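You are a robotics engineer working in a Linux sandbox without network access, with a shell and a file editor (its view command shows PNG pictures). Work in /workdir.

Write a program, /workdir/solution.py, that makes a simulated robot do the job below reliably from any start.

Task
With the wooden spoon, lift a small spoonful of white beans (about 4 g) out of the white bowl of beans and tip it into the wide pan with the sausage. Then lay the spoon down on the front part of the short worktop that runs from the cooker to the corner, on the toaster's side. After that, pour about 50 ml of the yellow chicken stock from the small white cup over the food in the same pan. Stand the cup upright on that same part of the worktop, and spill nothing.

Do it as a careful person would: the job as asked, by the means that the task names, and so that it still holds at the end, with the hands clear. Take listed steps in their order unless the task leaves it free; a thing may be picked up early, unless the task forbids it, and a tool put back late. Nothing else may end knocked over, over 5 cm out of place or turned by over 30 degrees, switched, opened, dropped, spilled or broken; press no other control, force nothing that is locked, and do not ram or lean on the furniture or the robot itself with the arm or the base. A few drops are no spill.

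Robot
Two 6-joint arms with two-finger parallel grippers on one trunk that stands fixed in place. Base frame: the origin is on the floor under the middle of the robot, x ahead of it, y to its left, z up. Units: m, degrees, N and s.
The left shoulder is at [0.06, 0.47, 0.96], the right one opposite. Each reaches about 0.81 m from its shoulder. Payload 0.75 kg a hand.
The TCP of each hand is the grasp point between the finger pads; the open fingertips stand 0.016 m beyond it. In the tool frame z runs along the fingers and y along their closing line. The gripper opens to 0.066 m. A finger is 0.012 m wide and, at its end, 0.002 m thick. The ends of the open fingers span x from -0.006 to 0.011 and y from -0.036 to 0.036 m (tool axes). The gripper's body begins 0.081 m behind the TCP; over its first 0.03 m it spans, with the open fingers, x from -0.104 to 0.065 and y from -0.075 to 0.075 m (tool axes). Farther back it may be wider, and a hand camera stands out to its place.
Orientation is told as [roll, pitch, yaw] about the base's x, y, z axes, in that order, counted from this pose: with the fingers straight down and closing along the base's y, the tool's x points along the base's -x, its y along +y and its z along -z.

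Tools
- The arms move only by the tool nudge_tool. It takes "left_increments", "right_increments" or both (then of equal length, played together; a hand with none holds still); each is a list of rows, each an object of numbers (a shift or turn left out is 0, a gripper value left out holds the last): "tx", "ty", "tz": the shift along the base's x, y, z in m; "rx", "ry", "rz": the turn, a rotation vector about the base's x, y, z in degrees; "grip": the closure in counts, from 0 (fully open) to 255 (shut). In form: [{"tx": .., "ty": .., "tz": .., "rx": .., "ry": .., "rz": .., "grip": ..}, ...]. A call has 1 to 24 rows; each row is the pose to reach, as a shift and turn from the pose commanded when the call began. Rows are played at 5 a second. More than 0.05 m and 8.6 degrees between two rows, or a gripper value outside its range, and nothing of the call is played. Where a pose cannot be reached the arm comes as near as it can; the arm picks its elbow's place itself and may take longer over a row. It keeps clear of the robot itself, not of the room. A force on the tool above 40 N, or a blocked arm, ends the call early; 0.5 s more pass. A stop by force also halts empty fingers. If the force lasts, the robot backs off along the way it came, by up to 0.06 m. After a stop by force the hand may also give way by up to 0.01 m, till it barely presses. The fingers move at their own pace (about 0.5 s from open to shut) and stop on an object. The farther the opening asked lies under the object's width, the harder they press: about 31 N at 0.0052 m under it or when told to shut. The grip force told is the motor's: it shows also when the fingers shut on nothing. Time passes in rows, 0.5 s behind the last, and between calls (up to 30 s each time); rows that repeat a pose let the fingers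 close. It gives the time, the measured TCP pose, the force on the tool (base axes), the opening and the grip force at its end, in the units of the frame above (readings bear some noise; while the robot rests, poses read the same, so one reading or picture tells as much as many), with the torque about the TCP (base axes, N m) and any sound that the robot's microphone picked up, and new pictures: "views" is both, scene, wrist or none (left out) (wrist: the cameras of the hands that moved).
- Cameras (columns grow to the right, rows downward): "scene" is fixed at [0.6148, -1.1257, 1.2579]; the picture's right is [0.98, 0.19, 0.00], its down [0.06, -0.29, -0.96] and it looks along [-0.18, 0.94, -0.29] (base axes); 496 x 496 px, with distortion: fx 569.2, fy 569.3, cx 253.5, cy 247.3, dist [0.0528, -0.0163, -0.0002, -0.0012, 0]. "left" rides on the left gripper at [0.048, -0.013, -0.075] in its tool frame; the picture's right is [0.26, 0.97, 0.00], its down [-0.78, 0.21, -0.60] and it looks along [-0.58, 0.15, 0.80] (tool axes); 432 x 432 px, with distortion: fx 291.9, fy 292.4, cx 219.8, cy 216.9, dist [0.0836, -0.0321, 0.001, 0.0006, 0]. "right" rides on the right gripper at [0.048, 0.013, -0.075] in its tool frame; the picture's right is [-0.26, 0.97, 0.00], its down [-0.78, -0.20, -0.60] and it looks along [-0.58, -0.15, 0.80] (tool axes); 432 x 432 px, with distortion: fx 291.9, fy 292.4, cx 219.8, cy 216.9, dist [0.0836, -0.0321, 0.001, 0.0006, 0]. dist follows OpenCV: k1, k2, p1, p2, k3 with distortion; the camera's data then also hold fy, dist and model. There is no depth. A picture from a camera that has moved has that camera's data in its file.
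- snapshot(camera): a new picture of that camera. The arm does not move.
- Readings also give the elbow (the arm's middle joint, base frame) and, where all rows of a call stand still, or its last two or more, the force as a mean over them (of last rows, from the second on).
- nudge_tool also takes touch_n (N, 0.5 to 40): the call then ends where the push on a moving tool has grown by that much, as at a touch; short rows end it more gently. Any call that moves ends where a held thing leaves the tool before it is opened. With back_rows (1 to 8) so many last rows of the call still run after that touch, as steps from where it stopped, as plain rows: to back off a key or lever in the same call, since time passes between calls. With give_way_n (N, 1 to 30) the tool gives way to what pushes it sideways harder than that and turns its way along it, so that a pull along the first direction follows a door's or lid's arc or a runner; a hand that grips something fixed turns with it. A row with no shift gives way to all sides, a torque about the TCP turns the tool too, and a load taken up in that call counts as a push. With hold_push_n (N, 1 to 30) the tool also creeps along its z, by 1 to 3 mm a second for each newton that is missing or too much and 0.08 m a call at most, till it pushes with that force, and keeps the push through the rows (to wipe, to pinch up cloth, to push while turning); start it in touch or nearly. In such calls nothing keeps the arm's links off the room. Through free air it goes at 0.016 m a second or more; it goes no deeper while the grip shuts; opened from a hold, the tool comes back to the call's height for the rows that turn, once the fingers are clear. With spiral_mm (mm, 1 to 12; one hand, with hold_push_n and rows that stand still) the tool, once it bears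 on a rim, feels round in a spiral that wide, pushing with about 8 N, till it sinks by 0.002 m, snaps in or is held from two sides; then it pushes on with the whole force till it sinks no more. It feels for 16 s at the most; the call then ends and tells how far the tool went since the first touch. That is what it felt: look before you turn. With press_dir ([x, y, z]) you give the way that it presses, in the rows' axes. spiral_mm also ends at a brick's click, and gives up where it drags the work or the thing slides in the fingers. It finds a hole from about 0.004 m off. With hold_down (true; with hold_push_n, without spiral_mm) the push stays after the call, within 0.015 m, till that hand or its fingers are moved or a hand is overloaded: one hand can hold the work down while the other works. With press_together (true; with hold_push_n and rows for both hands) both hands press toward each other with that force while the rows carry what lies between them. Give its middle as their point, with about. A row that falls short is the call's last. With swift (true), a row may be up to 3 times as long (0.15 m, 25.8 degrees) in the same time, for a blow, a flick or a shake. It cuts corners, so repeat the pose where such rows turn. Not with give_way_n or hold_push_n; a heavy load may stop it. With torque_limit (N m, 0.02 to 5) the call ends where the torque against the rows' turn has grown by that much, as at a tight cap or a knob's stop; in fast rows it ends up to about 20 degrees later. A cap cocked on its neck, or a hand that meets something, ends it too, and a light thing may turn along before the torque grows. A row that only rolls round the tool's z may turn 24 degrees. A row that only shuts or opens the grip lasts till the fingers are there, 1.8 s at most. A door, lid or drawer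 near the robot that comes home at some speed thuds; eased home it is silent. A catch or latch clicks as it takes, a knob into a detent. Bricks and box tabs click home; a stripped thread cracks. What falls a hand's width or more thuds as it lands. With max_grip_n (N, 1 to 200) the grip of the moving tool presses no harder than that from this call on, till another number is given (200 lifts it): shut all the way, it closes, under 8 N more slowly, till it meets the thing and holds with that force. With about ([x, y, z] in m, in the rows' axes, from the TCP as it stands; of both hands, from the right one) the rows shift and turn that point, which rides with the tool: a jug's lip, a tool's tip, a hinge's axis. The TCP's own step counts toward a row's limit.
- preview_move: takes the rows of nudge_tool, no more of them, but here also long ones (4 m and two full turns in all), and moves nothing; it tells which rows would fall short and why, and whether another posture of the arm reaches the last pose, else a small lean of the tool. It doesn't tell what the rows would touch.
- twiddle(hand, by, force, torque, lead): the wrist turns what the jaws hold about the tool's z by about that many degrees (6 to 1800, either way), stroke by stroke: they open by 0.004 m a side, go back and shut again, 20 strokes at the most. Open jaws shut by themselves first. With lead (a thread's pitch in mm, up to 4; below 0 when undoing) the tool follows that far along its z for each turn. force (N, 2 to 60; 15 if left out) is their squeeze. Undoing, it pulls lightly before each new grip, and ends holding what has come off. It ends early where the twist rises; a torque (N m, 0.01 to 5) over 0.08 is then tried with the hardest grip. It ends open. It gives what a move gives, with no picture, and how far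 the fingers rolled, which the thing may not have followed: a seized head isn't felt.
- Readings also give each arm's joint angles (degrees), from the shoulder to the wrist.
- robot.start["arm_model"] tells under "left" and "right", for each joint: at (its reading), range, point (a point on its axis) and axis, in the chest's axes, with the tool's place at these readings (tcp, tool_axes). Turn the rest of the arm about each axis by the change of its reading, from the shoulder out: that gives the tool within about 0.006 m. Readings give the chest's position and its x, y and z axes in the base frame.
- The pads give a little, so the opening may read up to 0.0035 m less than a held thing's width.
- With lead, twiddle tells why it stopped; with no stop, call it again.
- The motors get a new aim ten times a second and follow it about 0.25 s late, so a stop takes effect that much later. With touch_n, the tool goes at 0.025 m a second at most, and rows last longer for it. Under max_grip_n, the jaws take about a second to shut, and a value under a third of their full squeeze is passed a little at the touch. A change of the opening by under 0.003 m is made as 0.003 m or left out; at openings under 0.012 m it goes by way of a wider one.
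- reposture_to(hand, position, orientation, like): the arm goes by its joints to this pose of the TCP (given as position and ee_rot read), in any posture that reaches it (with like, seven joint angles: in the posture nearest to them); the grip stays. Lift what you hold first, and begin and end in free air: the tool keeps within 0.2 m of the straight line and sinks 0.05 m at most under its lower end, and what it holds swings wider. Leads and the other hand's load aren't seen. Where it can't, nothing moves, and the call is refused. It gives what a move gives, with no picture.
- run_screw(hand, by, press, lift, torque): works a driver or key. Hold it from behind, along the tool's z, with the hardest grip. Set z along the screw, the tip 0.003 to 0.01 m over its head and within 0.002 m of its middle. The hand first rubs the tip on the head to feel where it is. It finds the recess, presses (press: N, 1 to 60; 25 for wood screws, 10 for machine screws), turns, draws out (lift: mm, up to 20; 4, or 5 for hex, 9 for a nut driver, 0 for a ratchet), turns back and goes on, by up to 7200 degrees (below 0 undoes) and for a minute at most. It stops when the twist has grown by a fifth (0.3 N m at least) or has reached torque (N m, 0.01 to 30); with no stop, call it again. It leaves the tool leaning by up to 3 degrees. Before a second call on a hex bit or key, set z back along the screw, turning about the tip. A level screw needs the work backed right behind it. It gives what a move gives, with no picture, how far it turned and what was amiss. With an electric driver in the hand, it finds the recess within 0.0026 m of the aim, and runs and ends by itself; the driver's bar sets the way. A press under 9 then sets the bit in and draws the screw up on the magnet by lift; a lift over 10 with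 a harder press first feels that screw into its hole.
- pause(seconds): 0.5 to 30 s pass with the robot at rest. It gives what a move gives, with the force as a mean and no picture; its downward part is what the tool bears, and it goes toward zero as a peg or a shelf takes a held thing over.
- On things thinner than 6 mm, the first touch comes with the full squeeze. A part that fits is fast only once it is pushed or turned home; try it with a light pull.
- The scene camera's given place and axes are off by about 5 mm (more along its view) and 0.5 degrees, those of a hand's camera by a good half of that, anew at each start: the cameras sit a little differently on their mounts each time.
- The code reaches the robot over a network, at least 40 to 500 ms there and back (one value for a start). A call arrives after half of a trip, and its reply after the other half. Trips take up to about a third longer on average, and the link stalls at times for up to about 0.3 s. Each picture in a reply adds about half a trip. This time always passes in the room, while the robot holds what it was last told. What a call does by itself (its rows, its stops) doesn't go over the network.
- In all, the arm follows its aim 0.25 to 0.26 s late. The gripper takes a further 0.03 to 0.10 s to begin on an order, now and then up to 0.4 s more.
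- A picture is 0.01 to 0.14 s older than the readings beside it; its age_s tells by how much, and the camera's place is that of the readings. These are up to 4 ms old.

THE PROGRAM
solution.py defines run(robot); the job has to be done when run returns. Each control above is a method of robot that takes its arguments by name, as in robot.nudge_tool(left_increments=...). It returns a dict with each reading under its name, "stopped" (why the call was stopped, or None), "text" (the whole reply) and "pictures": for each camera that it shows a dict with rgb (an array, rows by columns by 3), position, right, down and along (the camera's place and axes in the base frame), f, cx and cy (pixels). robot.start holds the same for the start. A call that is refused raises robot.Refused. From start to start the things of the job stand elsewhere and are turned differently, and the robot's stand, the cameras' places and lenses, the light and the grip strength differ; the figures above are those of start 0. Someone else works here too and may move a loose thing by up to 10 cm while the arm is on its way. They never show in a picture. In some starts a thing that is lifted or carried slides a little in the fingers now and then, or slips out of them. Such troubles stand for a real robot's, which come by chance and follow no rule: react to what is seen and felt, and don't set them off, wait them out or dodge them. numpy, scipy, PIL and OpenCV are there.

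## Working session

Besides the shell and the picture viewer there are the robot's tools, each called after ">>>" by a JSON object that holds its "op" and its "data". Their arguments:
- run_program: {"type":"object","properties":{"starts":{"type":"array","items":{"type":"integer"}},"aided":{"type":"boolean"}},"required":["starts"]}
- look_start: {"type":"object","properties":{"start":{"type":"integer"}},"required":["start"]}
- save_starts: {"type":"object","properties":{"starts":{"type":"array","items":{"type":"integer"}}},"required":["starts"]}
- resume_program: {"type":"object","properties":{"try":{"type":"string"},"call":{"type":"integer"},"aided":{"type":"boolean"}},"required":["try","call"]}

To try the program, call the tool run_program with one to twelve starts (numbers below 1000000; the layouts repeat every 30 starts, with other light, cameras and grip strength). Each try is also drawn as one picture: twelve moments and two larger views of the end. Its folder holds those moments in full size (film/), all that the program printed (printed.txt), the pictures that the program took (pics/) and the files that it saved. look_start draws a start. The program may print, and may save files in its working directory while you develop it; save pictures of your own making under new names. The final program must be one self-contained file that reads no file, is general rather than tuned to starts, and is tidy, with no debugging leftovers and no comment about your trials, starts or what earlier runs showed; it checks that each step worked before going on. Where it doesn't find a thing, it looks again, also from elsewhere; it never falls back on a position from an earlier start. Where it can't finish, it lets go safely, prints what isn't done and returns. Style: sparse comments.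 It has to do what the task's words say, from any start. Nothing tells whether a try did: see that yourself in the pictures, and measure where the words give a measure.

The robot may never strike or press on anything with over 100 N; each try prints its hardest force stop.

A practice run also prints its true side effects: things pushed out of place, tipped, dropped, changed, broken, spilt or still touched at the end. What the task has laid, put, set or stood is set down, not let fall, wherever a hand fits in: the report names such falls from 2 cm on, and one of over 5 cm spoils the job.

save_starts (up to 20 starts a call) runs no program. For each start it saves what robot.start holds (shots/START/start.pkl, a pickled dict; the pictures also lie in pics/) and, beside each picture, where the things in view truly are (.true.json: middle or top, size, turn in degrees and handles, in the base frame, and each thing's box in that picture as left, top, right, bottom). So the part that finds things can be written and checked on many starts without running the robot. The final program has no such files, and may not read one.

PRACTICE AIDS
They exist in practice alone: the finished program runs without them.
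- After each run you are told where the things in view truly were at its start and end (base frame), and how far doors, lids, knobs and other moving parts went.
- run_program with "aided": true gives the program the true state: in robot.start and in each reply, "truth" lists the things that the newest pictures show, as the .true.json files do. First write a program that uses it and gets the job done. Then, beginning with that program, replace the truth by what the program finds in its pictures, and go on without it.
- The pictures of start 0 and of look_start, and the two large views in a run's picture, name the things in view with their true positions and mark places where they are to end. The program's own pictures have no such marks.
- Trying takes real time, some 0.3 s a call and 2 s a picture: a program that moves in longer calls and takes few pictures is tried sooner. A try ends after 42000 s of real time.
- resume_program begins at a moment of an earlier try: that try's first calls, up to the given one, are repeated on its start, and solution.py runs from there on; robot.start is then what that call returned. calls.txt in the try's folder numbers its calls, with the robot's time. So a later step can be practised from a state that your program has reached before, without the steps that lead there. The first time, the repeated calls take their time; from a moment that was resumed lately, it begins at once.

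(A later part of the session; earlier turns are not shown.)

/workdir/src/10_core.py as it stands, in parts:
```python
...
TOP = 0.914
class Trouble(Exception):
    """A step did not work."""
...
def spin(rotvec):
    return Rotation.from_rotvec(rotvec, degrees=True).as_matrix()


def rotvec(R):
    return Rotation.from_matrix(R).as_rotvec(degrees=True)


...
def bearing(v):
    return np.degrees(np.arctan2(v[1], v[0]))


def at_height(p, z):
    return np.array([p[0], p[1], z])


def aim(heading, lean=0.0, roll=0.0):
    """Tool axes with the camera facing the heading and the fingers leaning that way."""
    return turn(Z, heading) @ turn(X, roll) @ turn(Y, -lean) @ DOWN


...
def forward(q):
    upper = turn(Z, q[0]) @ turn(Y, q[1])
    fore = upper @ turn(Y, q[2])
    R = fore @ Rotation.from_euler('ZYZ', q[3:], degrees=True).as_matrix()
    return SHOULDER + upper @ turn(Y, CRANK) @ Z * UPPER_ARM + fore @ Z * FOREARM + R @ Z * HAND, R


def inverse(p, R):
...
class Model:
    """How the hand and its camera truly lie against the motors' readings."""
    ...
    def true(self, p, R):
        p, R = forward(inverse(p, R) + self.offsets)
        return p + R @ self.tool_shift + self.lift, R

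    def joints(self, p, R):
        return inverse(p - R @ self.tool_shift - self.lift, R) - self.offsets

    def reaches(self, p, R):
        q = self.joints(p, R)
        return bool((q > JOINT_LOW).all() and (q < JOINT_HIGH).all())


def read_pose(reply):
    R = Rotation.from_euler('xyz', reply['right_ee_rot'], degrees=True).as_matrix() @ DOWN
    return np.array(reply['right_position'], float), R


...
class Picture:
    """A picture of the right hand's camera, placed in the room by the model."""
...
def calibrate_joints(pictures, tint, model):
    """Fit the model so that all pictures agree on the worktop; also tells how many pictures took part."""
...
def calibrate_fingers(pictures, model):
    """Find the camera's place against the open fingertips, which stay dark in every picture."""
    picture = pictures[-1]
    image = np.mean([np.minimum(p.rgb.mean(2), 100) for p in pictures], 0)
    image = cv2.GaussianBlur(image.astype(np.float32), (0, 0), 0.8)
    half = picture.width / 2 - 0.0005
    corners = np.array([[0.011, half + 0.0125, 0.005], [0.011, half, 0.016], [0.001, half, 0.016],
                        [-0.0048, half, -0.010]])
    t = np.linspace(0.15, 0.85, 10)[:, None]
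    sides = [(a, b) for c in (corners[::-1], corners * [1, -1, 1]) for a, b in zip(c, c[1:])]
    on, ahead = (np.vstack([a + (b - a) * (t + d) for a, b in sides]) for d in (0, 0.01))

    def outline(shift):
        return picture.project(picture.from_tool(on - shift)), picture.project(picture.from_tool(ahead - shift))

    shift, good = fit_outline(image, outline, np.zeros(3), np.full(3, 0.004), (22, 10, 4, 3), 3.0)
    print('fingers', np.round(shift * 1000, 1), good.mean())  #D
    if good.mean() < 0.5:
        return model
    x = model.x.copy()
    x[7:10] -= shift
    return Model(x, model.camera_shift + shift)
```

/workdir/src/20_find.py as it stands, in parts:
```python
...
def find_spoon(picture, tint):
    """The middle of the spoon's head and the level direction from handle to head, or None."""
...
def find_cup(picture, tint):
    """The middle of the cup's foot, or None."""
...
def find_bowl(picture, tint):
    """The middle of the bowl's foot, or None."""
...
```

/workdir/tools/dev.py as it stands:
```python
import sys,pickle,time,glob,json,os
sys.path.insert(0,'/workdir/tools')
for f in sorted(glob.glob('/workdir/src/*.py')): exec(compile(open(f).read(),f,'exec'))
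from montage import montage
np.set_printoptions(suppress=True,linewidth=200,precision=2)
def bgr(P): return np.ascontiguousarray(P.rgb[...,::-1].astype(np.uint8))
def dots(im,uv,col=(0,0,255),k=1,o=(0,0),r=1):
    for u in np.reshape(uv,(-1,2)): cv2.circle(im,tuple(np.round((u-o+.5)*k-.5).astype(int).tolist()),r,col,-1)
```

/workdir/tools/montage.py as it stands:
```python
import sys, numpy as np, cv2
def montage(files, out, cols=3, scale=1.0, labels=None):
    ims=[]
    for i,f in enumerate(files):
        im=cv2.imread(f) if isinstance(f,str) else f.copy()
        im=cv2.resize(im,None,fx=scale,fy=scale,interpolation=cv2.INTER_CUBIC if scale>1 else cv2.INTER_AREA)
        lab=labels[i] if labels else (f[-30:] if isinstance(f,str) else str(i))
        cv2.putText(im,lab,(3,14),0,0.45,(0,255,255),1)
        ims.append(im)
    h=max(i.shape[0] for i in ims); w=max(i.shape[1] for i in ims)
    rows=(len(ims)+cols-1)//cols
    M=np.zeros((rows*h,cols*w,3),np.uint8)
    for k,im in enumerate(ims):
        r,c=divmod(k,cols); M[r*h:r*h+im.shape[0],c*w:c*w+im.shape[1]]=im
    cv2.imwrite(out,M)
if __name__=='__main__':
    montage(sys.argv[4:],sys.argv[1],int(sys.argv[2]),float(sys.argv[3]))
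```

```bash
cd /workdir; cat > src/30_arm.py <<'E'


# ---------------------------------------------------------------- moving

OPEN, SHUT = 0, 255
FRICTION = np.array([0.3, 0.6, 0.5, 0.3, 0.3, 0.2]) * 0


def between(a, b, step=0.03, degrees=6.0):
    """Poses on the straight way from a to b, without a."""
    shift, w = b[0] - a[0], rotvec(b[1] @ a[1].T)
    n = int(np.ceil(max(1, np.linalg.norm(shift) / step, np.linalg.norm(w) / degrees)))
    return [(a[0] + shift * k / n, spin(w * k / n) @ a[1]) for k in range(1, n + 1)]


class Arm:
    """The right arm, moved in true poses."""

    def __init__(self, robot):
        self.robot, self.reply, self.model = robot, robot.start, Model()
        self.order = read_pose(self.reply)
        self.aimed = inverse(*self.order)
        self.lead, self.trim = np.zeros(6), np.zeros(6)

    @property
    def pose(self):
        return self.model.true(*read_pose(self.reply))

    @property
    def goal(self):
        return self.model.true(*forward(self.aimed))

    @property
    def width(self):
        return self.reply['right_width']

    def follow(self, poses, grip=None, **options):
        """Play the poses as rows; False if the robot stopped on the way."""
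        if not all(self.model.reaches(*pose) for pose in poses):
            raise Trouble('a pose is out of reach')
        orders, last = [], self.order
        for pose in poses:
            q = self.model.joints(*pose)
            self.lead = np.clip(self.lead + 2 * (q - self.aimed), -FRICTION, FRICTION)
            self.aimed = q
            orders += between(last, forward(q + self.lead + self.trim), 0.048, 8.4)
            last = orders[-1]
        for first in range(0, len(orders), 24):
            part = orders[first:first + 24]
            rows = [dict(zip(('tx', 'ty', 'tz', 'rx', 'ry', 'rz'),
                             np.r_[p - self.order[0], rotvec(R @ self.order[1].T)].tolist())) for p, R in part]
            if grip is not None:
                rows[0]['grip'] = grip
            self.reply = self.robot.nudge_tool(right_increments=rows, **options)
            self.order = part[-1]
            log('move', self.reply, aimed=self.aimed, order=self.order, x=self.model.x, shift=self.model.camera_shift)  #D
            if self.reply['stopped'] or 'out of reach' in self.reply['text']:
                note('stopped:', self.reply['stopped'], [s for s in self.reply['text'].split('\n') if 'reach' in s])  #D
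                self.order = read_pose(self.reply)
                self.aimed = inverse(*self.order)
                self.lead, self.trim = np.zeros(6), np.zeros(6)
                return False
        return True

    def go(self, p, R=None, step=0.03, degrees=6.0, **options):
        start = self.goal
        return self.follow(between(start, (np.asarray(p, float), start[1] if R is None else R), step, degrees), **options)

    def settle(self, within=0.001, tries=4):
        """Trim the order till the readings show the hand at its goal."""
        for _ in range(tries):
            (p, R), goal = self.pose, self.goal
            note('   settle', np.round((p - goal[0]) * 1000, 1), np.round(rotvec(R @ goal[1].T), 1))  #D
            if np.linalg.norm(p - goal[0]) < within and np.linalg.norm(rotvec(R @ goal[1].T)) < 600 * within:
                break
            self.trim = np.clip(self.trim + 0.8 * (self.aimed - inverse(*read_pose(self.reply))), -2.5, 2.5)
            self.follow([goal])

    def set_grip(self, counts, **options):
        self.follow([self.goal] * 3, grip=counts, **options)
        return self.width

    def look(self):
        shot = self.robot.snapshot(camera='right')
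        log('look', {**self.reply, **shot}, x=self.model.x, shift=self.model.camera_shift)  #D
        return Picture({**self.reply, 'pictures': shot['pictures']}, self.model)
E
cat > dev/debug.py <<'E'
import pickle, traceback
LOG, NOTES = [], open('notes.txt', 'w')
np.set_printoptions(suppress=True, linewidth=200, precision=4)
def log(kind, reply, **extra):
    LOG.append(dict(kind=kind, reply=dict(reply), **extra))
def note(*a):
    n = sum(l['kind'] in ('move', 'look', 'pause') for l in LOG)
    print(f'[{n}]', *a, file=NOTES, flush=True)
def truth(arm, name):
    for l in LOG[::-1]:
        for t in l['reply'].get('truth', []):
            if t['name'] == name: return t
def debugged(f):
    def run(robot):
        log('start', robot.start)
        try: f(robot)
        except Exception: note(traceback.format_exc()); print(traceback.format_exc()[-300:])
        finally: pickle.dump(LOG, open('log.pkl', 'wb'))
    return run
E
cat > build.sh <<'E'
#!/bin/bash
# build.sh [experiment.py] -> solution.py with debug hooks;  build.sh final -> stripped
cd /workdir
if [ "$1" = final ]; then cat src/*.py | grep -v '#D$' > solution.py
else { cat src/*.py; cat dev/debug.py; [ -n "$1" ] && cat "$1"; echo 'run = debugged(run)'; } > solution.py; fi
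python3 -m py_compile solution.py
E
chmod +x build.sh; sed -i "s/print('fingers'/note('fingers'/" src/10_core.py; echo "note=print" >> tools/dev.py
cat > dev/e3.py <<'E'
VIEWS = [([0.33, -0.36, 1.15], aim(0, -8)), ([0.33, -0.27, 1.10], aim(-40, 0)), ([0.36, -0.2, 1.10], aim(-80, 10)), ([0.38, -0.33, 1.12], aim(-30, -15)),
         ([0.28, -0.42, 1.07], aim(15, 10)), ([0.33, -0.55, 1.10], aim(65, 0, 10)), ([0.38, -0.44, 1.12], aim(25, -15))]
def survey(arm):
    pics = [Picture(arm.reply, arm.model)]
    tint = pics[0].tint()
    for p, R in VIEWS:
        arm.go(p, R, 0.04, 8); pics.append(arm.look())
    arm.model = calibrate_fingers(pics, arm.model)
    arm.model, n = calibrate_joints(pics, tint, arm.model)
    note('model', n, arm.model.x)
    for P in pics:
        note(find_spoon(P, tint), find_cup(P, tint), find_bowl(P, tint))
    return pics, tint
def run(robot):
    arm = Arm(robot)
    pics, tint = survey(arm)
    head, way = [s for s in (find_spoon(P, tint) for P in pics) if s][1]
    bowl = [s for s in (find_bowl(P, tint) for P in pics) if s is not None][-1]
    h = bearing(way)
    for lean, back in ((0, 0.085), (20, 0.11)):
        R = aim(h, lean)
        low = 0.016 * np.cos(np.radians(lean)) + 0.011 * np.sin(np.radians(lean))
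        g = at_height(head - way * back, TOP + low + 0.001)
        arm.go(g + Z * 0.12, R, grip=100); arm.go(g + Z * 0.04, R); P = arm.look(); note('again', find_spoon(P, tint))
        for dz in (0.03, 0.025, 0.02, 0.015, 0.01, 0.006):
            arm.go(g + Z * dz); note('down', np.round((arm.pose[0] - arm.goal[0]) * 1000, 1), arm.reply['right_wrist_force'])
        arm.settle(); arm.go(g); arm.settle(); arm.look()
        note('grip', arm.set_grip(SHUT), arm.reply['right_finger_force']); arm.look()
        arm.go(g + Z * 0.1, step=0.015); arm.look(); note(arm.width, arm.pose, truth(arm, 'wooden spoon'))
        robot.snapshot(camera='scene')
        p = bowl - way * back + Z * 0.13
        arm.go(at_height(g, p[2])); arm.go(p); arm.look(); note(arm.width, arm.pose, truth(arm, 'wooden spoon'))
        arm.go(at_height(g, p[2])); arm.go(g + Z * 0.01); arm.settle(); arm.go(g + Z * 0.001); arm.set_grip(100); arm.go(g + Z * 0.1)
E
./build.sh dev/e3.py
```

```text
(no output)
```

>>> {"op": "run_program", "data": {"starts": [3], "aided": true}}

```text
start 3: the program ran to its end; ended at 103 s after 86 calls; force stops 0; side effects: none; picture: runs/006_start3/film.png
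truly, at the start (base frame, m): wooden spoon middle [0.352, -0.352, 0.92], turned 93.0 degrees; bean bowl middle [0.478, -0.44, 0.95], turned -90.0 degrees; saute pan middle [0.405, 0.054, 0.967], turned -154.0 degrees; short worktop top [0.47, -0.39, 0.914], turned -90.0 degrees; small white cup middle [0.525, -0.265, 0.95], turned 1.0 degrees; phone middle [0.375, 0.695, 0.918], turned -72.0 degrees; toaster cancel button middle [0.595, -0.468, 0.952], slid to -0.0 (shut 0.0, open 0.002); saucepan middle [0.626, 0.52, 0.992], turned 142.0 degrees; toaster browning dial middle [0.583, -0.527, 0.952], turned to 100.0 degrees (shut 0.0, open 250.0)
truly, at the end (base frame, m): wooden spoon middle [0.394, -0.454, 0.92], turned 84.0 degrees; bean bowl middle [0.478, -0.44, 0.95], turned -90.0 degrees; saute pan middle [0.405, 0.054, 0.967], turned -154.0 degrees; small white cup middle [0.525, -0.265, 0.95], turned 1.0 degrees; toaster cancel button middle [0.595, -0.468, 0.952], slid to -0.0 (shut 0.0, open 0.002); gadget drawer middle [0.521, -0.368, 0.786], slid to 0.0 (shut 0.0, open 0.38); toaster browning dial middle [0.583, -0.527, 0.952], turned to 100.0 degrees (shut 0.0, open 250.0); salt pig middle [0.651, -0.249, 0.973], turned -108.0 degrees; cube salt shaker middle [0.676, -0.333, 0.933], turned -86.0 degrees; cube pepper shaker middle [0.68, -0.372, 0.933], turned -81.0 degrees; phone middle [0.375, 0.695, 0.918], turned -72.0 degrees; toaster lever middle [0.696, -0.512, 1.04], slid to -0.0 (shut 0.0, open 0.076); toaster middle [0.727, -0.517, 1.009], turned -98.0 degrees; saucepan middle [0.626, 0.52, 0.992], turned 142.0 degrees
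truly, parts that move: toaster cancel button slides from 0 (shut) to 2 (open) mm: -0 at the start, -0 to -0 on the way, -0 at the end; toaster browning dial turns from 0 (shut) to 250 (open) degrees: 100 at the start, 100 to 100 on the way, 100 at the end; toaster lever slides from 0 (shut) to 76 (open) mm: -0 at the start, -0 to -0 on the way, -0 at the end; gadget drawer slides from 0 (shut) to 380 (open) mm: 0 at the start, 0 to 0 on the way, 0 at the end
```

```bash
cd /workdir; sed 's/array//g' runs/006_start3/notes.txt | cut -c1-200 | grep -v "^ *\[ *-\?[01]\.[0-9]* *,.*\]" | head -70; python3 tools/montage.py view/a.png 4 0.9 $(ls runs/006_start3/pics/*.png | tail -12)
```

```text
[14] fingers [-0.4 -1.2  3.7] 0.8833333333333333
[14] model 8 [-0.1512  0.4274 -5.5801  0.7771 -0.608   0.2267  0.2975 -0.0024  0.0008 -0.0018  0.0001]
[14] (([ 0.3479, -0.2411,  0.925 ]), ([-0.018 ,  0.9998, -0.    ], dtype=float32)) [ 0.5241 -0.285   0.914 ] [ 0.47   -0.4566  0.914 ]
[14] None None [ 0.4707 -0.4572  0.914 ]
[14] None None None
[14] (([ 0.3479, -0.245 ,  0.925 ]), ([-0.0229,  0.9997, -0.    ], dtype=float32)) None None
[14] None None None
[14] None None None
[14] (([ 0.348 , -0.2424,  0.925 ]), ([-0.0185,  0.9998, -0.    ], dtype=float32)) None None
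[14] None None [ 0.472  -0.4581  0.914 ]
[17] again (([ 0.3482, -0.2392,  0.925 ]), ([-0.0209,  0.9998, -0.    ], dtype=float32))
[18] down [-2.3 -2.2  5.7] [0.9, -0.4, 6.5]
[19] down [-2.3 -2.1  5.3] [0.9, -0.4, 7.3]
[20] down [-1.6 -1.6  4.2] [-0.9, 0.1, 6.4]
[21] down [-1.6 -1.2  4.4] [1.0, -1.6, 6.7]
[22] down [-1.4 -1.1  4.5] [1.6, -0.8, 6.4]
[23] down [-1.1 -1.1  4.6] [1.5, -1.5, 7.5]
[23]    settle [-1.1 -1.1  4.6] [ 0.4  0.5 -0. ]
[24]    settle [-1.  -0.6  0.8] [0.2 0.2 0.1]
[25]    settle [-0.9 -0.2 -1.1] [0.1 0.4 0.2]
[26]    settle [-0.4 -0.1 -1.4] [ 0.1  0.2 -0.1]
[28]    settle [ 0.9 -0.3  1.7] [ 0.1 -0.2  0. ]
[29]    settle [ 1.1 -0.9  1.2] [-0.1 -0.4  0. ]
[30]    settle [ 1.2 -0.9  1.1] [-0.1 -0.4  0. ]
[31]    settle [ 1.2 -0.9  1.1] [-0.1 -0.4  0. ]
[34] grip 0.0092 30.6
[37] 0.0092 (([ 0.3494, -0.327 ,  1.014 ]), ([[ 0.013 , -0.9989, -0.0459],
[39] stopped: stopped in row 6 (right hand): the held thing left the tool; the commanded pose is now the measured one []
[40] 0.0 (([ 0.4284, -0.4606,  1.0371]), ([[ 0.0119, -0.9996, -0.0253],
[42]    settle [0.5 1.1 7.7] [-0.1 -0.9  0.3]
[43]    settle [-1.2 -0.   1.4] [-0.  -0.2 -0. ]
[44]    settle [-0.5 -0.1 -1. ] [-0.1 -0.1 -0.1]
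[45]    settle [-0.9 -0.3 -1.3] [-0.1 -0.1 -0.1]
[52] again None
[53] down [ 2.5 -2.6  3.3] [1.0, -0.1, 6.6]
[54] down [ 2.9 -2.3  2.7] [1.0, -0.9, 6.6]
[55] down [ 2.5 -2.3  3. ] [0.0, -0.3, 6.7]
[56] down [ 3.  -2.4  2.8] [0.7, -1.5, 6.0]
[57] down [ 2.3 -2.5  2.7] [0.9, -1.4, 6.4]
[58] down [ 2.7 -2.   2.6] [1.2, -1.6, 6.6]
[58]    settle [ 2.7 -2.   2.6] [ 0.3 -0.  -0.4]
[59]    settle [ 0.2 -1.  -0.6] [ 0.3  0.2 -0.4]
[60]    settle [-0.5  1.1 -0.9] [ 0.  -0.   0.2]
[61]    settle [-0.6  1.  -1. ] [ 0.  -0.   0.3]
[63]    settle [-0.4 -0.6  1.8] [-0.2 -0.3 -0.1]
[64]    settle [-0.3 -0.5  1.1] [-0.  -0.5 -0.1]
[65]    settle [-0.4 -0.6  1. ] [ 0.2 -0.3 -0.1]
[66]    settle [-0.  -0.7  0.9] [ 0.1 -0.  -0.4]
[69] grip 0.0 21.5
[72] 0.0 (([ 0.3535, -0.3523,  1.0183]), ([[ 0.0061, -0.9987, -0.0515],
[75] 0.0 (([ 0.4771, -0.5671,  1.0323]), ([[ 0.0212, -0.9995, -0.0232],
[77]    settle [ 1.7  1.5 -1.5] [-0.1  0.3  0.3]
[78]    settle [ 0.8  1.  -3.1] [-0.1  0.6  0.2]
[79]    settle [-0.5  0.1 -4.4] [-0.2  0.9  0.1]
[80]    settle [-1.7 -0.4 -4.2] [-0.1  0.8 -0.2]
```

View /workdir/view/a.png

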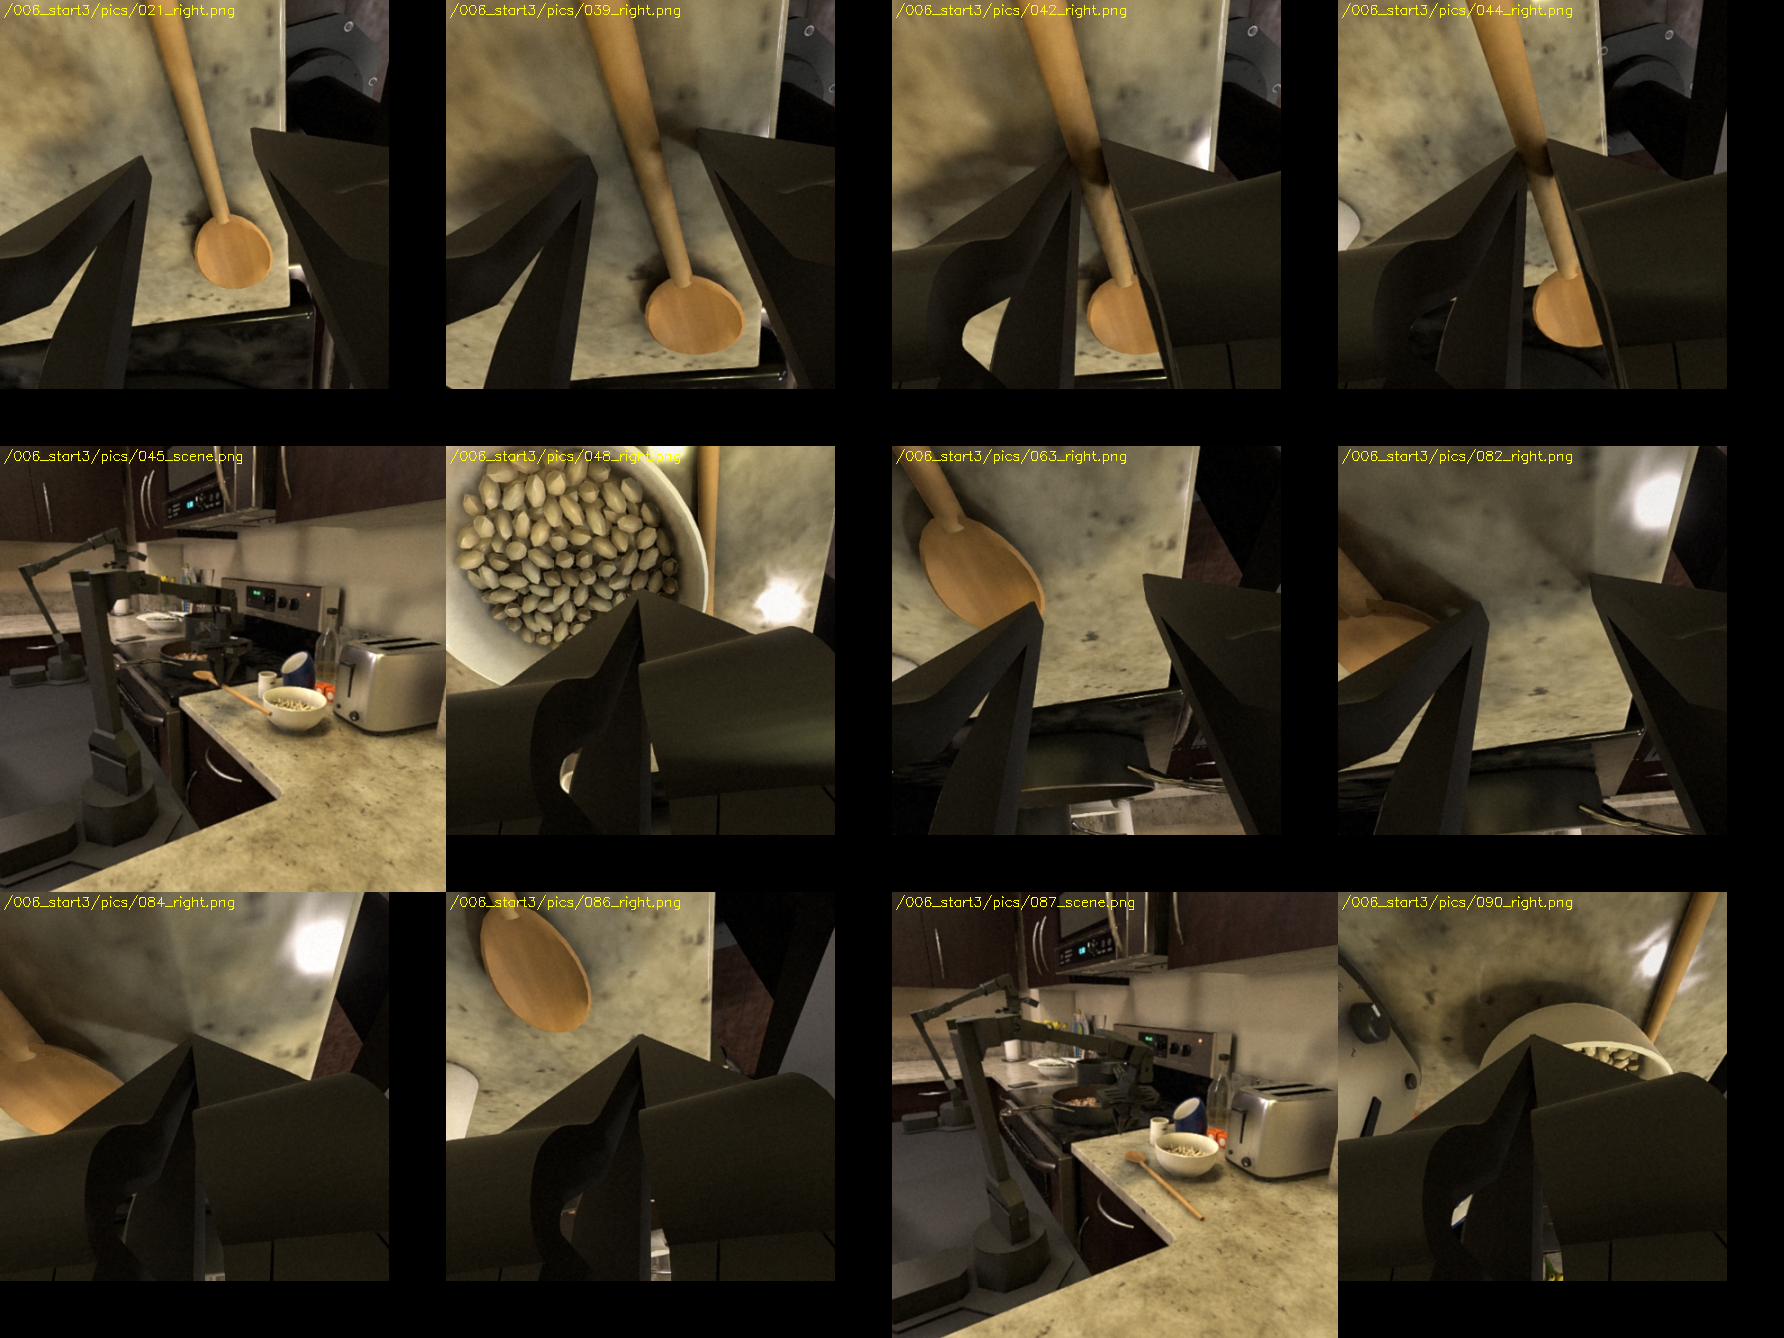

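```bash
cd /workdir; cat > /tmp/t.py <<'E'
exec(open('tools/dev.py').read())
np.set_printoptions(precision=4)
L=pickle.load(open('runs/006_start3/log.pkl','rb'))
for i in range(31,42):
    l=L[i]; r=l['reply']; t=[x for x in r.get('truth',[]) if x['name']=='wooden spoon']
    print(i,l['kind'],r['clock'],r['right_position'],r['right_width'],r['right_finger_force'],r['right_wrist_force'],[(x['centre'],x['yaw'],x['tilt'],x['foot_top_z']) for x in t])
print([s for s in L[39]['reply']['text'].split('\n') if not s.startswith(('right_','left_','chest'))])
E
python3 /tmp/t.py; python3 - <<'E'
import cv2,numpy as np
g=lambda f:(255*(cv2.imread('/workdir/runs/006_start3/pics/'+f)/255.)**0.6).astype(np.uint8)
cv2.imwrite('/workdir/view/a.png',np.hstack([cv2.resize(g(f)[100:432,130:350],None,fx=2.5,fy=2.5,interpolation=cv2.INTER_CUBIC) for f in ('042_right.png','044_right.png')]+[cv2.resize(g('048_right.png')[0:332,50:270],None,fx=2.5,fy=2.5,interpolation=cv2.INTER_CUBIC)]))
E
```

```text
31 move 41.6 [0.3495, -0.3152, 0.9321] 0.0403 1.0 [6.1, -0.5, 19.8] [([0.352, -0.352, 0.92], 93.0, 0, [0.913, 0.928])]
32 move 42.5 [0.3491, -0.3152, 0.9321] 0.04 0.1 [-1.5, -4.6, 12.5] [([0.352, -0.352, 0.92], 93.0, 0, [0.913, 0.928])]
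33 look 42.5 [0.3491, -0.3152, 0.9321] 0.04 0.1 [-1.5, -4.6, 12.5] [([0.352, -0.352, 0.92], 93.0, 0, [0.913, 0.928])]
34 move 44.4 [0.348, -0.3142, 0.9319] 0.0092 30.6 [-4.1, -4.7, 12.2] [([0.353, -0.352, 0.92], 93.0, 0, [0.913, 0.928])]
35 look 44.4 [0.348, -0.3142, 0.9319] 0.0092 30.6 [-4.1, -4.7, 12.2] [([0.353, -0.352, 0.92], 93.0, 0, [0.913, 0.928])]
36 move 47.0 [0.3463, -0.3099, 1.0143] 0.0092 30.1 [2.3, 1.6, -8.9] [([0.352, -0.349, 0.998], 92.0, 2, [0.989, 1.008])]
37 look 47.0 [0.3463, -0.3099, 1.0143] 0.0092 30.1 [2.3, 1.6, -8.9] [([0.352, -0.349, 0.999], 92.0, 2, [0.989, 1.008])]
38 move 48.7 [0.347, -0.3094, 1.0273] 0.0092 30.0 [1.6, 1.3, -8.2] [([0.353, -0.348, 1.011], 92.0, 2, [1.001, 1.02])]
39 move 51.2 [0.4335, -0.4435, 1.0374] 0.0 23.6 [2.2, -0.4, 1.0] [([0.39, -0.453, 0.92], 85.0, 1, [0.912, 0.929])]
40 look 51.2 [0.4335, -0.4435, 1.0374] 0.0 23.6 [2.2, -0.4, 1.0] [([0.39, -0.453, 0.92], 85.0, 0, [0.912, 0.928])]
41 move 53.6 [0.3509, -0.3123, 1.0405] 0.0 23.6 [14.1, 6.1, 2.4] [([0.39, -0.453, 0.92], 85.0, 0, [0.913, 0.928])]
['clock: 51.2', "right joints allow a turn about the tool's z of: [260.0, -80.0]", 'stopped in row 6 (right hand): the held thing left the tool; the commanded pose is now the measured one']
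```

View /workdir/view/a.png

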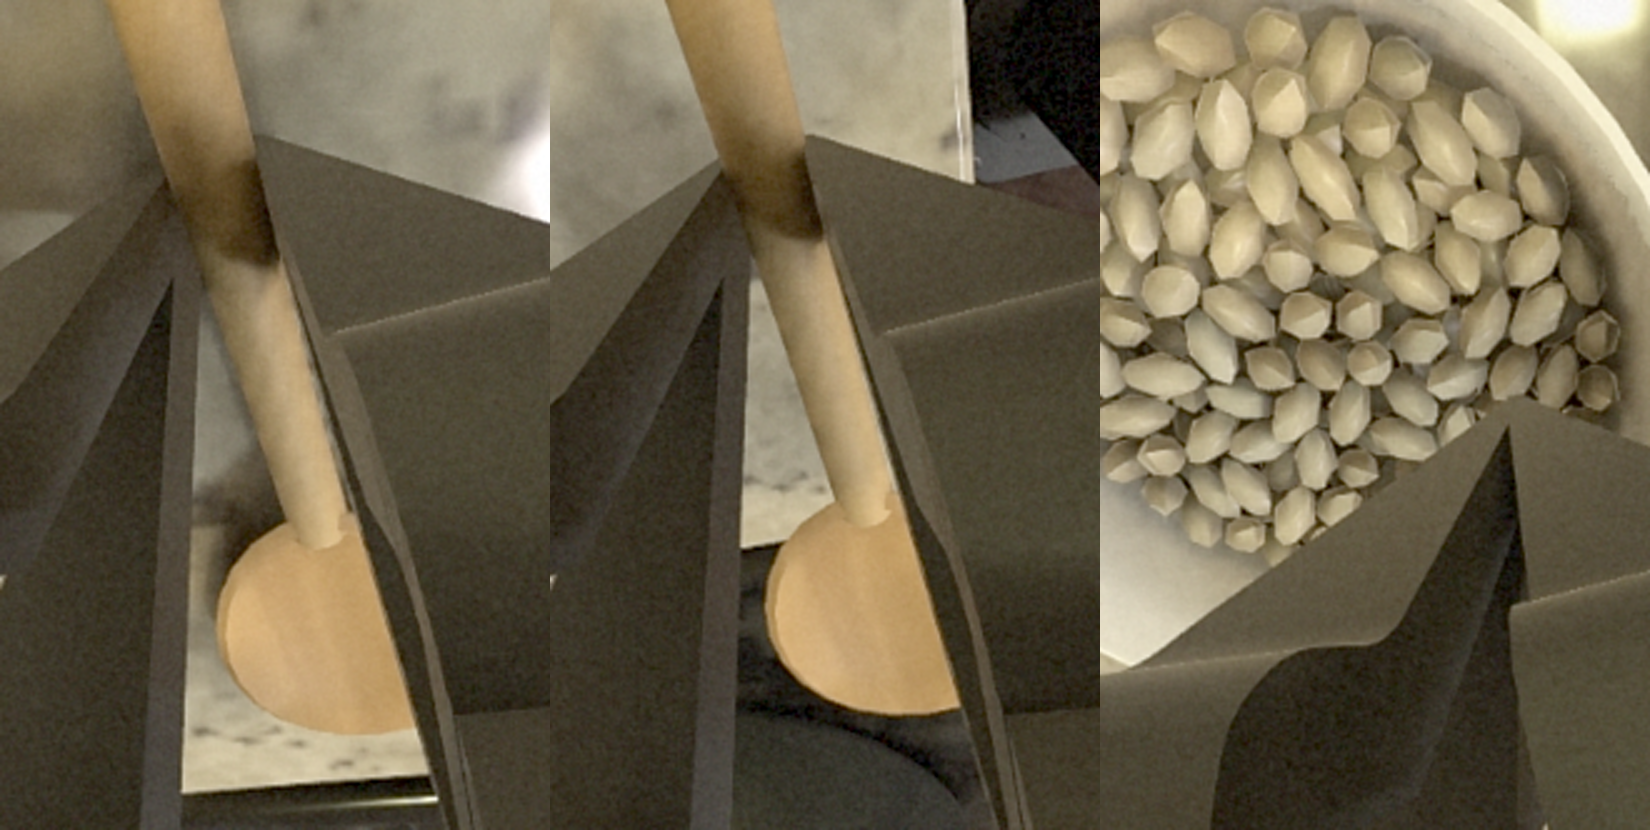

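```bash
cd /workdir; cat > /tmp/t.py <<'E'
exec(open('tools/dev.py').read())
L=pickle.load(open(sys.argv[1]+'/log.pkl','rb')); prev=None
for i,l in enumerate(L):
    if l['kind']!='move': continue
    qc=inverse(*l['order']); q=inverse(*read_pose(l['reply']))
    if prev is not None and i<39: print(i,np.round(qc-prev,1),q-qc)
    prev=qc
E
python3 /tmp/t.py runs/006_start3
```

```text
3 [ 16.3   1.7   7.5  -3.  -16.7  55.2] [ 0.05 -0.76  0.05 -0.34  0.43 -0.29]
5 [  9.5  17.8 -22.2  -8.5  10.2  47.4] [ 0.26 -0.19  0.83 -0.64  0.03 -0.14]
7 [-28.6  -8.1   8.   20.3   4.3 -73.1] [-0.02  0.4   0.85 -0.53 -0.39  0.32]
9 [ -5.  -37.5  45.1 -11.4 -27.5 -53.4] [-0.36  0.99 -0.53  0.48  0.66 -0.21]
11 [-29.8  24.1 -26.1   0.9  21.9 -79.6] [-0.53 -0.06  0.15  0.68  0.64 -0.15]
13 [ 25.5  11.1 -16.   -6.1   9.3  63.7] [-0.69 -0.39  0.46  0.6  -0.2  -0.6 ]
15 [ 17.3 -10.1  23.8  10.4 -29.1 -46.9] [-0.9   1.5  -0.27  0.74  1.1  -0.24]
16 [ -0.    2.8  12.5   0.  -15.3  -0. ] [-0.67 -0.58 -0.54  0.81  1.53 -0.57]
18 [ 0.   0.6  1.3 -0.  -1.9  0. ] [-0.65 -0.64 -0.41  0.79  1.5  -0.65]
19 [-0.   0.3  0.6  0.  -1.  -0. ] [-0.66 -0.62 -0.36  0.83  1.43 -0.78]
20 [ 0.   0.4  0.6 -0.  -1.   0. ] [-0.65 -0.4  -0.39  0.88  1.25 -0.91]
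21 [ 0.   0.4  0.6  0.  -1.   0. ] [-0.58 -0.45 -0.38  0.88  1.2  -0.94]
22 [-0.   0.4  0.6  0.  -1.  -0. ] [-0.41 -0.43 -0.44  0.58  1.24 -0.63]
23 [ 0.   0.3  0.5 -0.  -0.8  0. ] [-0.42 -0.46 -0.4   0.57  1.15 -0.61]
24 [ 0.3  0.4  0.3 -0.5 -0.9  0.5] [-0.5  -0.6  -0.23  0.72  1.13 -0.89]
25 [ 0.1  0.2 -0.1 -0.2 -0.2  0.3] [-0.57 -0.44 -0.14  0.94  1.16 -1.19]
26 [ 0.1 -0.1 -0.1 -0.2 -0.1  0.3] [-0.67 -0.31 -0.04  1.11  1.05 -1.19]
27 [ 0.1 -0.1 -0.1 -0.2  0.1  0.1] [-0.78 -0.2   0.07  1.29  0.97 -1.26]
28 [ 0.   0.5  0.7  0.  -1.2  0. ] [-0.78 -0.53 -0.2   1.09  1.13 -1.32]
29 [ 0.1  0.1  0.1 -0.  -0.1  0.1] [-0.83 -0.7  -0.18  0.82  0.96 -1.26]
30 [ 0.1  0.2  0.   0.2  0.1 -0. ] [-0.9  -0.84 -0.19  0.6   0.82 -1.24]
31 [ 0.1  0.1  0.   0.2  0.1 -0. ] [-0.96 -0.99 -0.19  0.39  0.68 -1.22]
32 [ 0.1  0.1  0.   0.2  0.1 -0. ] [-1.03 -1.14 -0.19  0.22  0.64 -1.22]
34 [0. 0. 0. 0. 0. 0.] [-0.87 -1.06 -0.24  0.36  0.86 -1.13]
36 [  0.   -5.4 -13.9   0.   19.3  -0. ] [-0.59  1.49  0.45  0.68  0.44 -0.31]
38 [ 0.  -0.2 -2.2  0.   2.5  0. ] [-0.63  1.58  0.35  0.78  0.52 -0.42]
```

```bash
cd /workdir; cat > /tmp/t.py <<'E'
exec(open('tools/dev.py').read())
def jac(q):
    p,R=forward(q); J=[]
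    for j in range(6):
        d=np.zeros(6); d[j]=.01; p2,R2=forward(q+d); J.append(np.r_[(p2-p)/np.radians(.01),rotvec(R2@R.T)/.01])
    return np.array(J).T
L=pickle.load(open(sys.argv[1]+'/log.pkl','rb')); prev=None
for i,l in enumerate(L):
    if l['kind']!='move': continue
    r=l['reply']; qc=inverse(*l['order']); q=inverse(*read_pose(r))
    tau=jac(q).T@np.r_[r['right_wrist_force'],r['right_torque']]
    if prev is not None and (i<27 or 38<i<66): print(i,np.round(qc-prev,0).astype(int),q-qc,tau)
    prev=qc
E
python3 /tmp/t.py runs/006_start3
```

```text
3 [ 16   2   8  -3 -17  55] [ 0.05 -0.76  0.05 -0.34  0.43 -0.29] [-0.26 -1.86 -1.58 -0.1   0.41 -0.03]
5 [  9  18 -22  -8  10  47] [ 0.26 -0.19  0.83 -0.64  0.03 -0.14] [-0.76  1.01  4.94  0.14  3.09 -0.07]
7 [-29  -8   8  20   4 -73] [-0.02  0.4   0.85 -0.53 -0.39  0.32] [ 0.18  1.52  2.76 -0.34  0.66  0.03]
9 [ -5 -38  45 -11 -27 -53] [-0.36  0.99 -0.53  0.48  0.66 -0.21] [ 0.27  0.04 -3.57  0.32 -1.82  0.02]
11 [-30  24 -26   1  22 -80] [-0.53 -0.06  0.15  0.68  0.64 -0.15] [ 0.32  0.36  3.65  0.24  1.49 -0.  ]
13 [ 25  11 -16  -6   9  64] [-0.69 -0.39  0.46  0.6  -0.2  -0.6 ] [-0.08  0.38  3.78  0.2   1.8  -0.07]
15 [ 17 -10  24  10 -29 -47] [-0.9   1.5  -0.27  0.74  1.1  -0.24] [-0.41  0.3  -4.43 -0.04 -2.76 -0.  ]
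16 [  0   3  13   0 -15   0] [-0.67 -0.58 -0.54  0.81  1.53 -0.57] [-0.39 -1.53 -1.81 -0.17  0.04 -0.02]
18 [ 0  1  1  0 -2  0] [-0.65 -0.64 -0.41  0.79  1.5  -0.65] [-0.2  -1.68 -1.63 -0.08  0.28 -0.01]
19 [ 0  0  1  0 -1  0] [-0.66 -0.62 -0.36  0.83  1.43 -0.78] [-0.21 -1.9  -1.8  -0.08  0.32  0.01]
20 [ 0  0  1  0 -1  0] [-0.65 -0.4  -0.39  0.88  1.25 -0.91] [ 0.19 -1.63 -1.12  0.13  0.59  0.03]
21 [ 0  0  1  0 -1  0] [-0.58 -0.45 -0.38  0.88  1.2  -0.94] [-0.56 -1.74 -1.52 -0.14  0.37 -0.  ]
22 [ 0  0  1  0 -1  0] [-0.41 -0.43 -0.44  0.58  1.24 -0.63] [-0.44 -1.69 -1.73 -0.1   0.17  0.  ]
23 [ 0  0  0  0 -1  0] [-0.42 -0.46 -0.4   0.57  1.15 -0.61] [-0.64 -2.02 -1.88 -0.17  0.25  0.02]
24 [ 0  0  0  0 -1  0] [-0.5  -0.6  -0.23  0.72  1.13 -0.89] [-0.42 -1.91 -1.92 -0.04  0.17 -0.03]
25 [0 0 0 0 0 0] [-0.57 -0.44 -0.14  0.94  1.16 -1.19] [-0.28 -0.68  0.31 -0.12  1.01 -0.01]
26 [0 0 0 0 0 0] [-0.67 -0.31 -0.04  1.11  1.05 -1.19] [-0.13 -0.62  0.72 -0.01  1.07  0.04]
39 [-36  19 -24   0   5 -36] [ 10.32 -10.18  13.4    0.68  -2.2   10.66] [-0.21 -0.21 -0.78  0.01 -0.44 -0.  ]
41 [ 34 -19  23   1  -3  35] [ 0.06  1.21 -0.57 -0.49 -0.01 -0.09] [-0.45  0.14 -4.45 -0.09 -3.37 -0.03]
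42 [  0   5  15   0 -20   0] [ 0.42 -0.87 -0.58 -0.49  0.71  0.36] [ 0.66 -1.66 -1.67  0.39  0.16 -0.01]
43 [ 0  1  0  0 -1  0] [ 0.51 -1.13 -0.25 -0.55  0.57  0.55] [ 0.53 -1.74 -1.5   0.3   0.4  -0.03]
44 [0 0 0 0 0 0] [ 0.6  -1.09 -0.03 -0.7   0.28  0.79] [ 0.36 -1.46 -1.09  0.16  0.54 -0.03]
45 [0 0 0 0 0 0] [ 0.7  -1.18  0.31 -0.85 -0.03  1.01] [ 0.02 -1.01 -0.22 -0.04  0.67  0.02]
46 [0 0 0 0 0 0] [ 0.41 -1.18  0.57 -0.48  0.03  0.61] [ 0.64  0.63  3.79  0.04  1.75 -0.01]
47 [ 0  1  1  0 -2  0] [ 0.31 -1.11 -0.02 -0.27  0.39  0.31] [ 0.29 -1.92 -1.79  0.2   0.27 -0.  ]
48 [0 0 0 0 0 0] [ 0.31 -1.16  0.08 -0.66  0.29  0.39] [-0.61 -1.39 -1.68 -0.16  0.06 -0.  ]
49 [  0  -5 -14   0  19   0] [ 0.17  1.11  0.66 -0.51 -0.37  0.36] [-0.26  2.66  1.62 -0.39 -0.94 -0.06]
50 [-16  -6   4  19  -2 -19] [ 0.61  0.98 -0.68 -0.74  0.06  0.95] [-0.96  0.62 -3.83  0.37 -2.68 -0.01]
51 [  0   3  12   1 -15  -6] [-0.04 -1.43 -0.21 -0.41  0.53  0.24] [ 0.11 -1.74 -2.01  0.51  0.14 -0.  ]
53 [ 0  1  1  0 -2 -1] [-0.01 -1.28 -0.25 -0.63  0.45  0.68] [ 0.03 -1.68 -1.85  0.41  0.21 -0.01]
54 [ 0  0  1  0 -1  0] [-0.01 -1.13 -0.29 -0.56  0.39  0.52] [-0.22 -1.66 -1.77  0.25  0.23  0.01]
55 [ 0  0  1  0 -1  0] [-0.04 -1.12 -0.36 -0.53  0.64  0.33] [ 0.14 -1.69 -1.51  0.36  0.48 -0.03]
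56 [ 0  0  1  0 -1  0] [ 0.04 -1.08 -0.41 -0.7   0.54  0.85] [-0.28 -1.46 -1.44  0.12  0.35 -0.05]
57 [ 0  0  1  0 -1  0] [-0.   -1.18 -0.26 -0.64  0.57  0.87] [-0.3  -1.61 -1.64  0.17  0.27 -0.04]
58 [ 0  0  0  0 -1  0] [ 0.06 -1.06 -0.36 -0.59  0.57  0.82] [-0.4  -1.7  -1.78  0.14  0.2  -0.04]
59 [0 0 0 0 0 0] [-0.22 -1.01 -0.11 -0.24  0.44  0.63] [-0.42 -1.32 -1.85  0.16 -0.05 -0.01]
60 [0 0 0 0 0 0] [ 0.07 -0.96 -0.01 -0.25  0.26  0.54] [-0.9  -1.31 -1.9   0.16 -0.16  0.02]
61 [0 0 0 0 0 0] [ 0.22 -0.9   0.1  -0.2   0.14  0.31] [-0.11 -0.67 -0.9   0.27 -0.14  0.03]
62 [0 0 0 0 0 0] [ 0.36 -0.82  0.17 -0.61  0.05  0.7 ] [ 0.15 -0.63 -0.47  0.29  0.2   0.  ]
63 [ 0  1  1  0 -1 -1] [ 0.26 -1.39  0.15 -0.56  0.17  0.74] [ 0.19 -1.57 -2.08  0.55  0.04  0.01]
64 [0 0 0 0 0 0] [ 0.22 -1.76  0.41 -0.54 -0.12  0.62] [ 0.19 -2.34 -1.08  0.17  0.66 -0.05]
65 [0 0 0 0 0 0] [ 0.04 -2.03  0.58 -0.35 -0.17  0.39] [ 0.68 -1.69  1.76 -0.46  1.85 -0.14]
```

```bash
cd /workdir; python3 - <<'E'
import re
s=open('src/30_arm.py').read()
s=s.replace("FRICTION = np.array([0.3, 0.6, 0.5, 0.3, 0.3, 0.2]) * 0","FRICTION = np.array([0.15, 0.85, 0.45, 0.2, 0.2, 0.1])")
s=s.replace("def follow(self, poses, grip=None, **options):","def follow(self, poses, grip=None, free=True, **options):")
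s=s.replace("""                return False
        return True
""","""                return False
        if free:
            self.trim = np.clip(self.trim + 0.7 * (self.aimed - inverse(*read_pose(self.reply))), -3, 3)
        note('   err', np.round((self.pose[0] - self.goal[0]) * 1000, 1), np.round(rotvec(self.pose[1] @ self.goal[1].T), 1), self.reply['right_wrist_force'], self.width)  #D
        return True
""")
s=s.replace("""            note('   settle', np.round((p - goal[0]) * 1000, 1), np.round(rotvec(R @ goal[1].T), 1))  #D
""","")
s=s.replace("""            self.trim = np.clip(self.trim + 0.8 * (self.aimed - inverse(*read_pose(self.reply))), -2.5, 2.5)
""","")
s=s.replace("self.follow([self.goal] * 3, grip=counts, **options)","self.follow([self.goal] * 3, grip=counts, free=False, **options)")
open('src/30_arm.py','w').write(s)
E
cat > dev/e4.py <<'E'
VIEWS = [([0.33, -0.36, 1.15], aim(0, -8)), ([0.33, -0.27, 1.10], aim(-40, 0)), ([0.36, -0.2, 1.10], aim(-70, 10)), ([0.38, -0.33, 1.12], aim(-30, -15)),
         ([0.28, -0.42, 1.07], aim(15, 10)), ([0.33, -0.55, 1.10], aim(65, 0, 10))]
def survey(arm):
    pics = [Picture(arm.reply, arm.model)]
    tint = pics[0].tint()
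    for p, R in VIEWS:
        arm.go(p, R, 0.04, 8); pics.append(arm.look())
    arm.model = calibrate_fingers(pics, arm.model)
    arm.model, n = calibrate_joints(pics, tint, arm.model)
    note('model', n, arm.model.x)
    return pics, tint
def rel(arm, tag):
    t = truth(arm, 'wooden spoon'); p, R = arm.pose
    note('SPOON', tag, arm.reply['clock'], 'w', arm.width, arm.reply['right_finger_force'], 'dz', round((t['centre'][2] - p[2]) * 1000, 1), 'tilt', t['tilt'], t['foot_top_z'], round(p[2], 4))
def run(robot):
    arm = Arm(robot)
    pics, tint = survey(arm)
    head, way = [s for s in (find_spoon(P, tint) for P in pics) if s][0]
    R = aim(bearing(way), 0)
    arm.go(head - way * 0.11 + Z * 0.14, R, 0.04, 8, grip=100); arm.go(head - way * 0.11 + Z * 0.05, R)
    head, way = find_spoon(arm.look(), tint) or (head, way)
    R = aim(bearing(way), 0)
    g = at_height(head - way * 0.11, TOP + 0.016)
    arm.go(g + Z * 0.02, R); arm.go(g + Z * 0.008); arm.go(g + Z * 0.004); arm.go(g); arm.go(g - Z * 0.002, free=False); arm.go(g - Z * 0.004, free=False); rel(arm, 'down')
    arm.set_grip(SHUT); rel(arm, 'grip'); arm.look()
    for dz in (0.01, 0.03, 0.06, 0.12):
        arm.go(g + Z * dz, step=0.015); rel(arm, 'lift')
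    for k in range(4):
        arm.go(g + [0, -0.05, 0.12]); rel(arm, 'move'); arm.go(g + [0, 0.03, 0.1]); rel(arm, 'move')
    arm.look()
    arm.go(g + Z * 0.02); arm.go(g + Z * 0.004); arm.set_grip(100); arm.go(g + Z * 0.1)
E
./build.sh dev/e4.py
```

```text
(no output)
```

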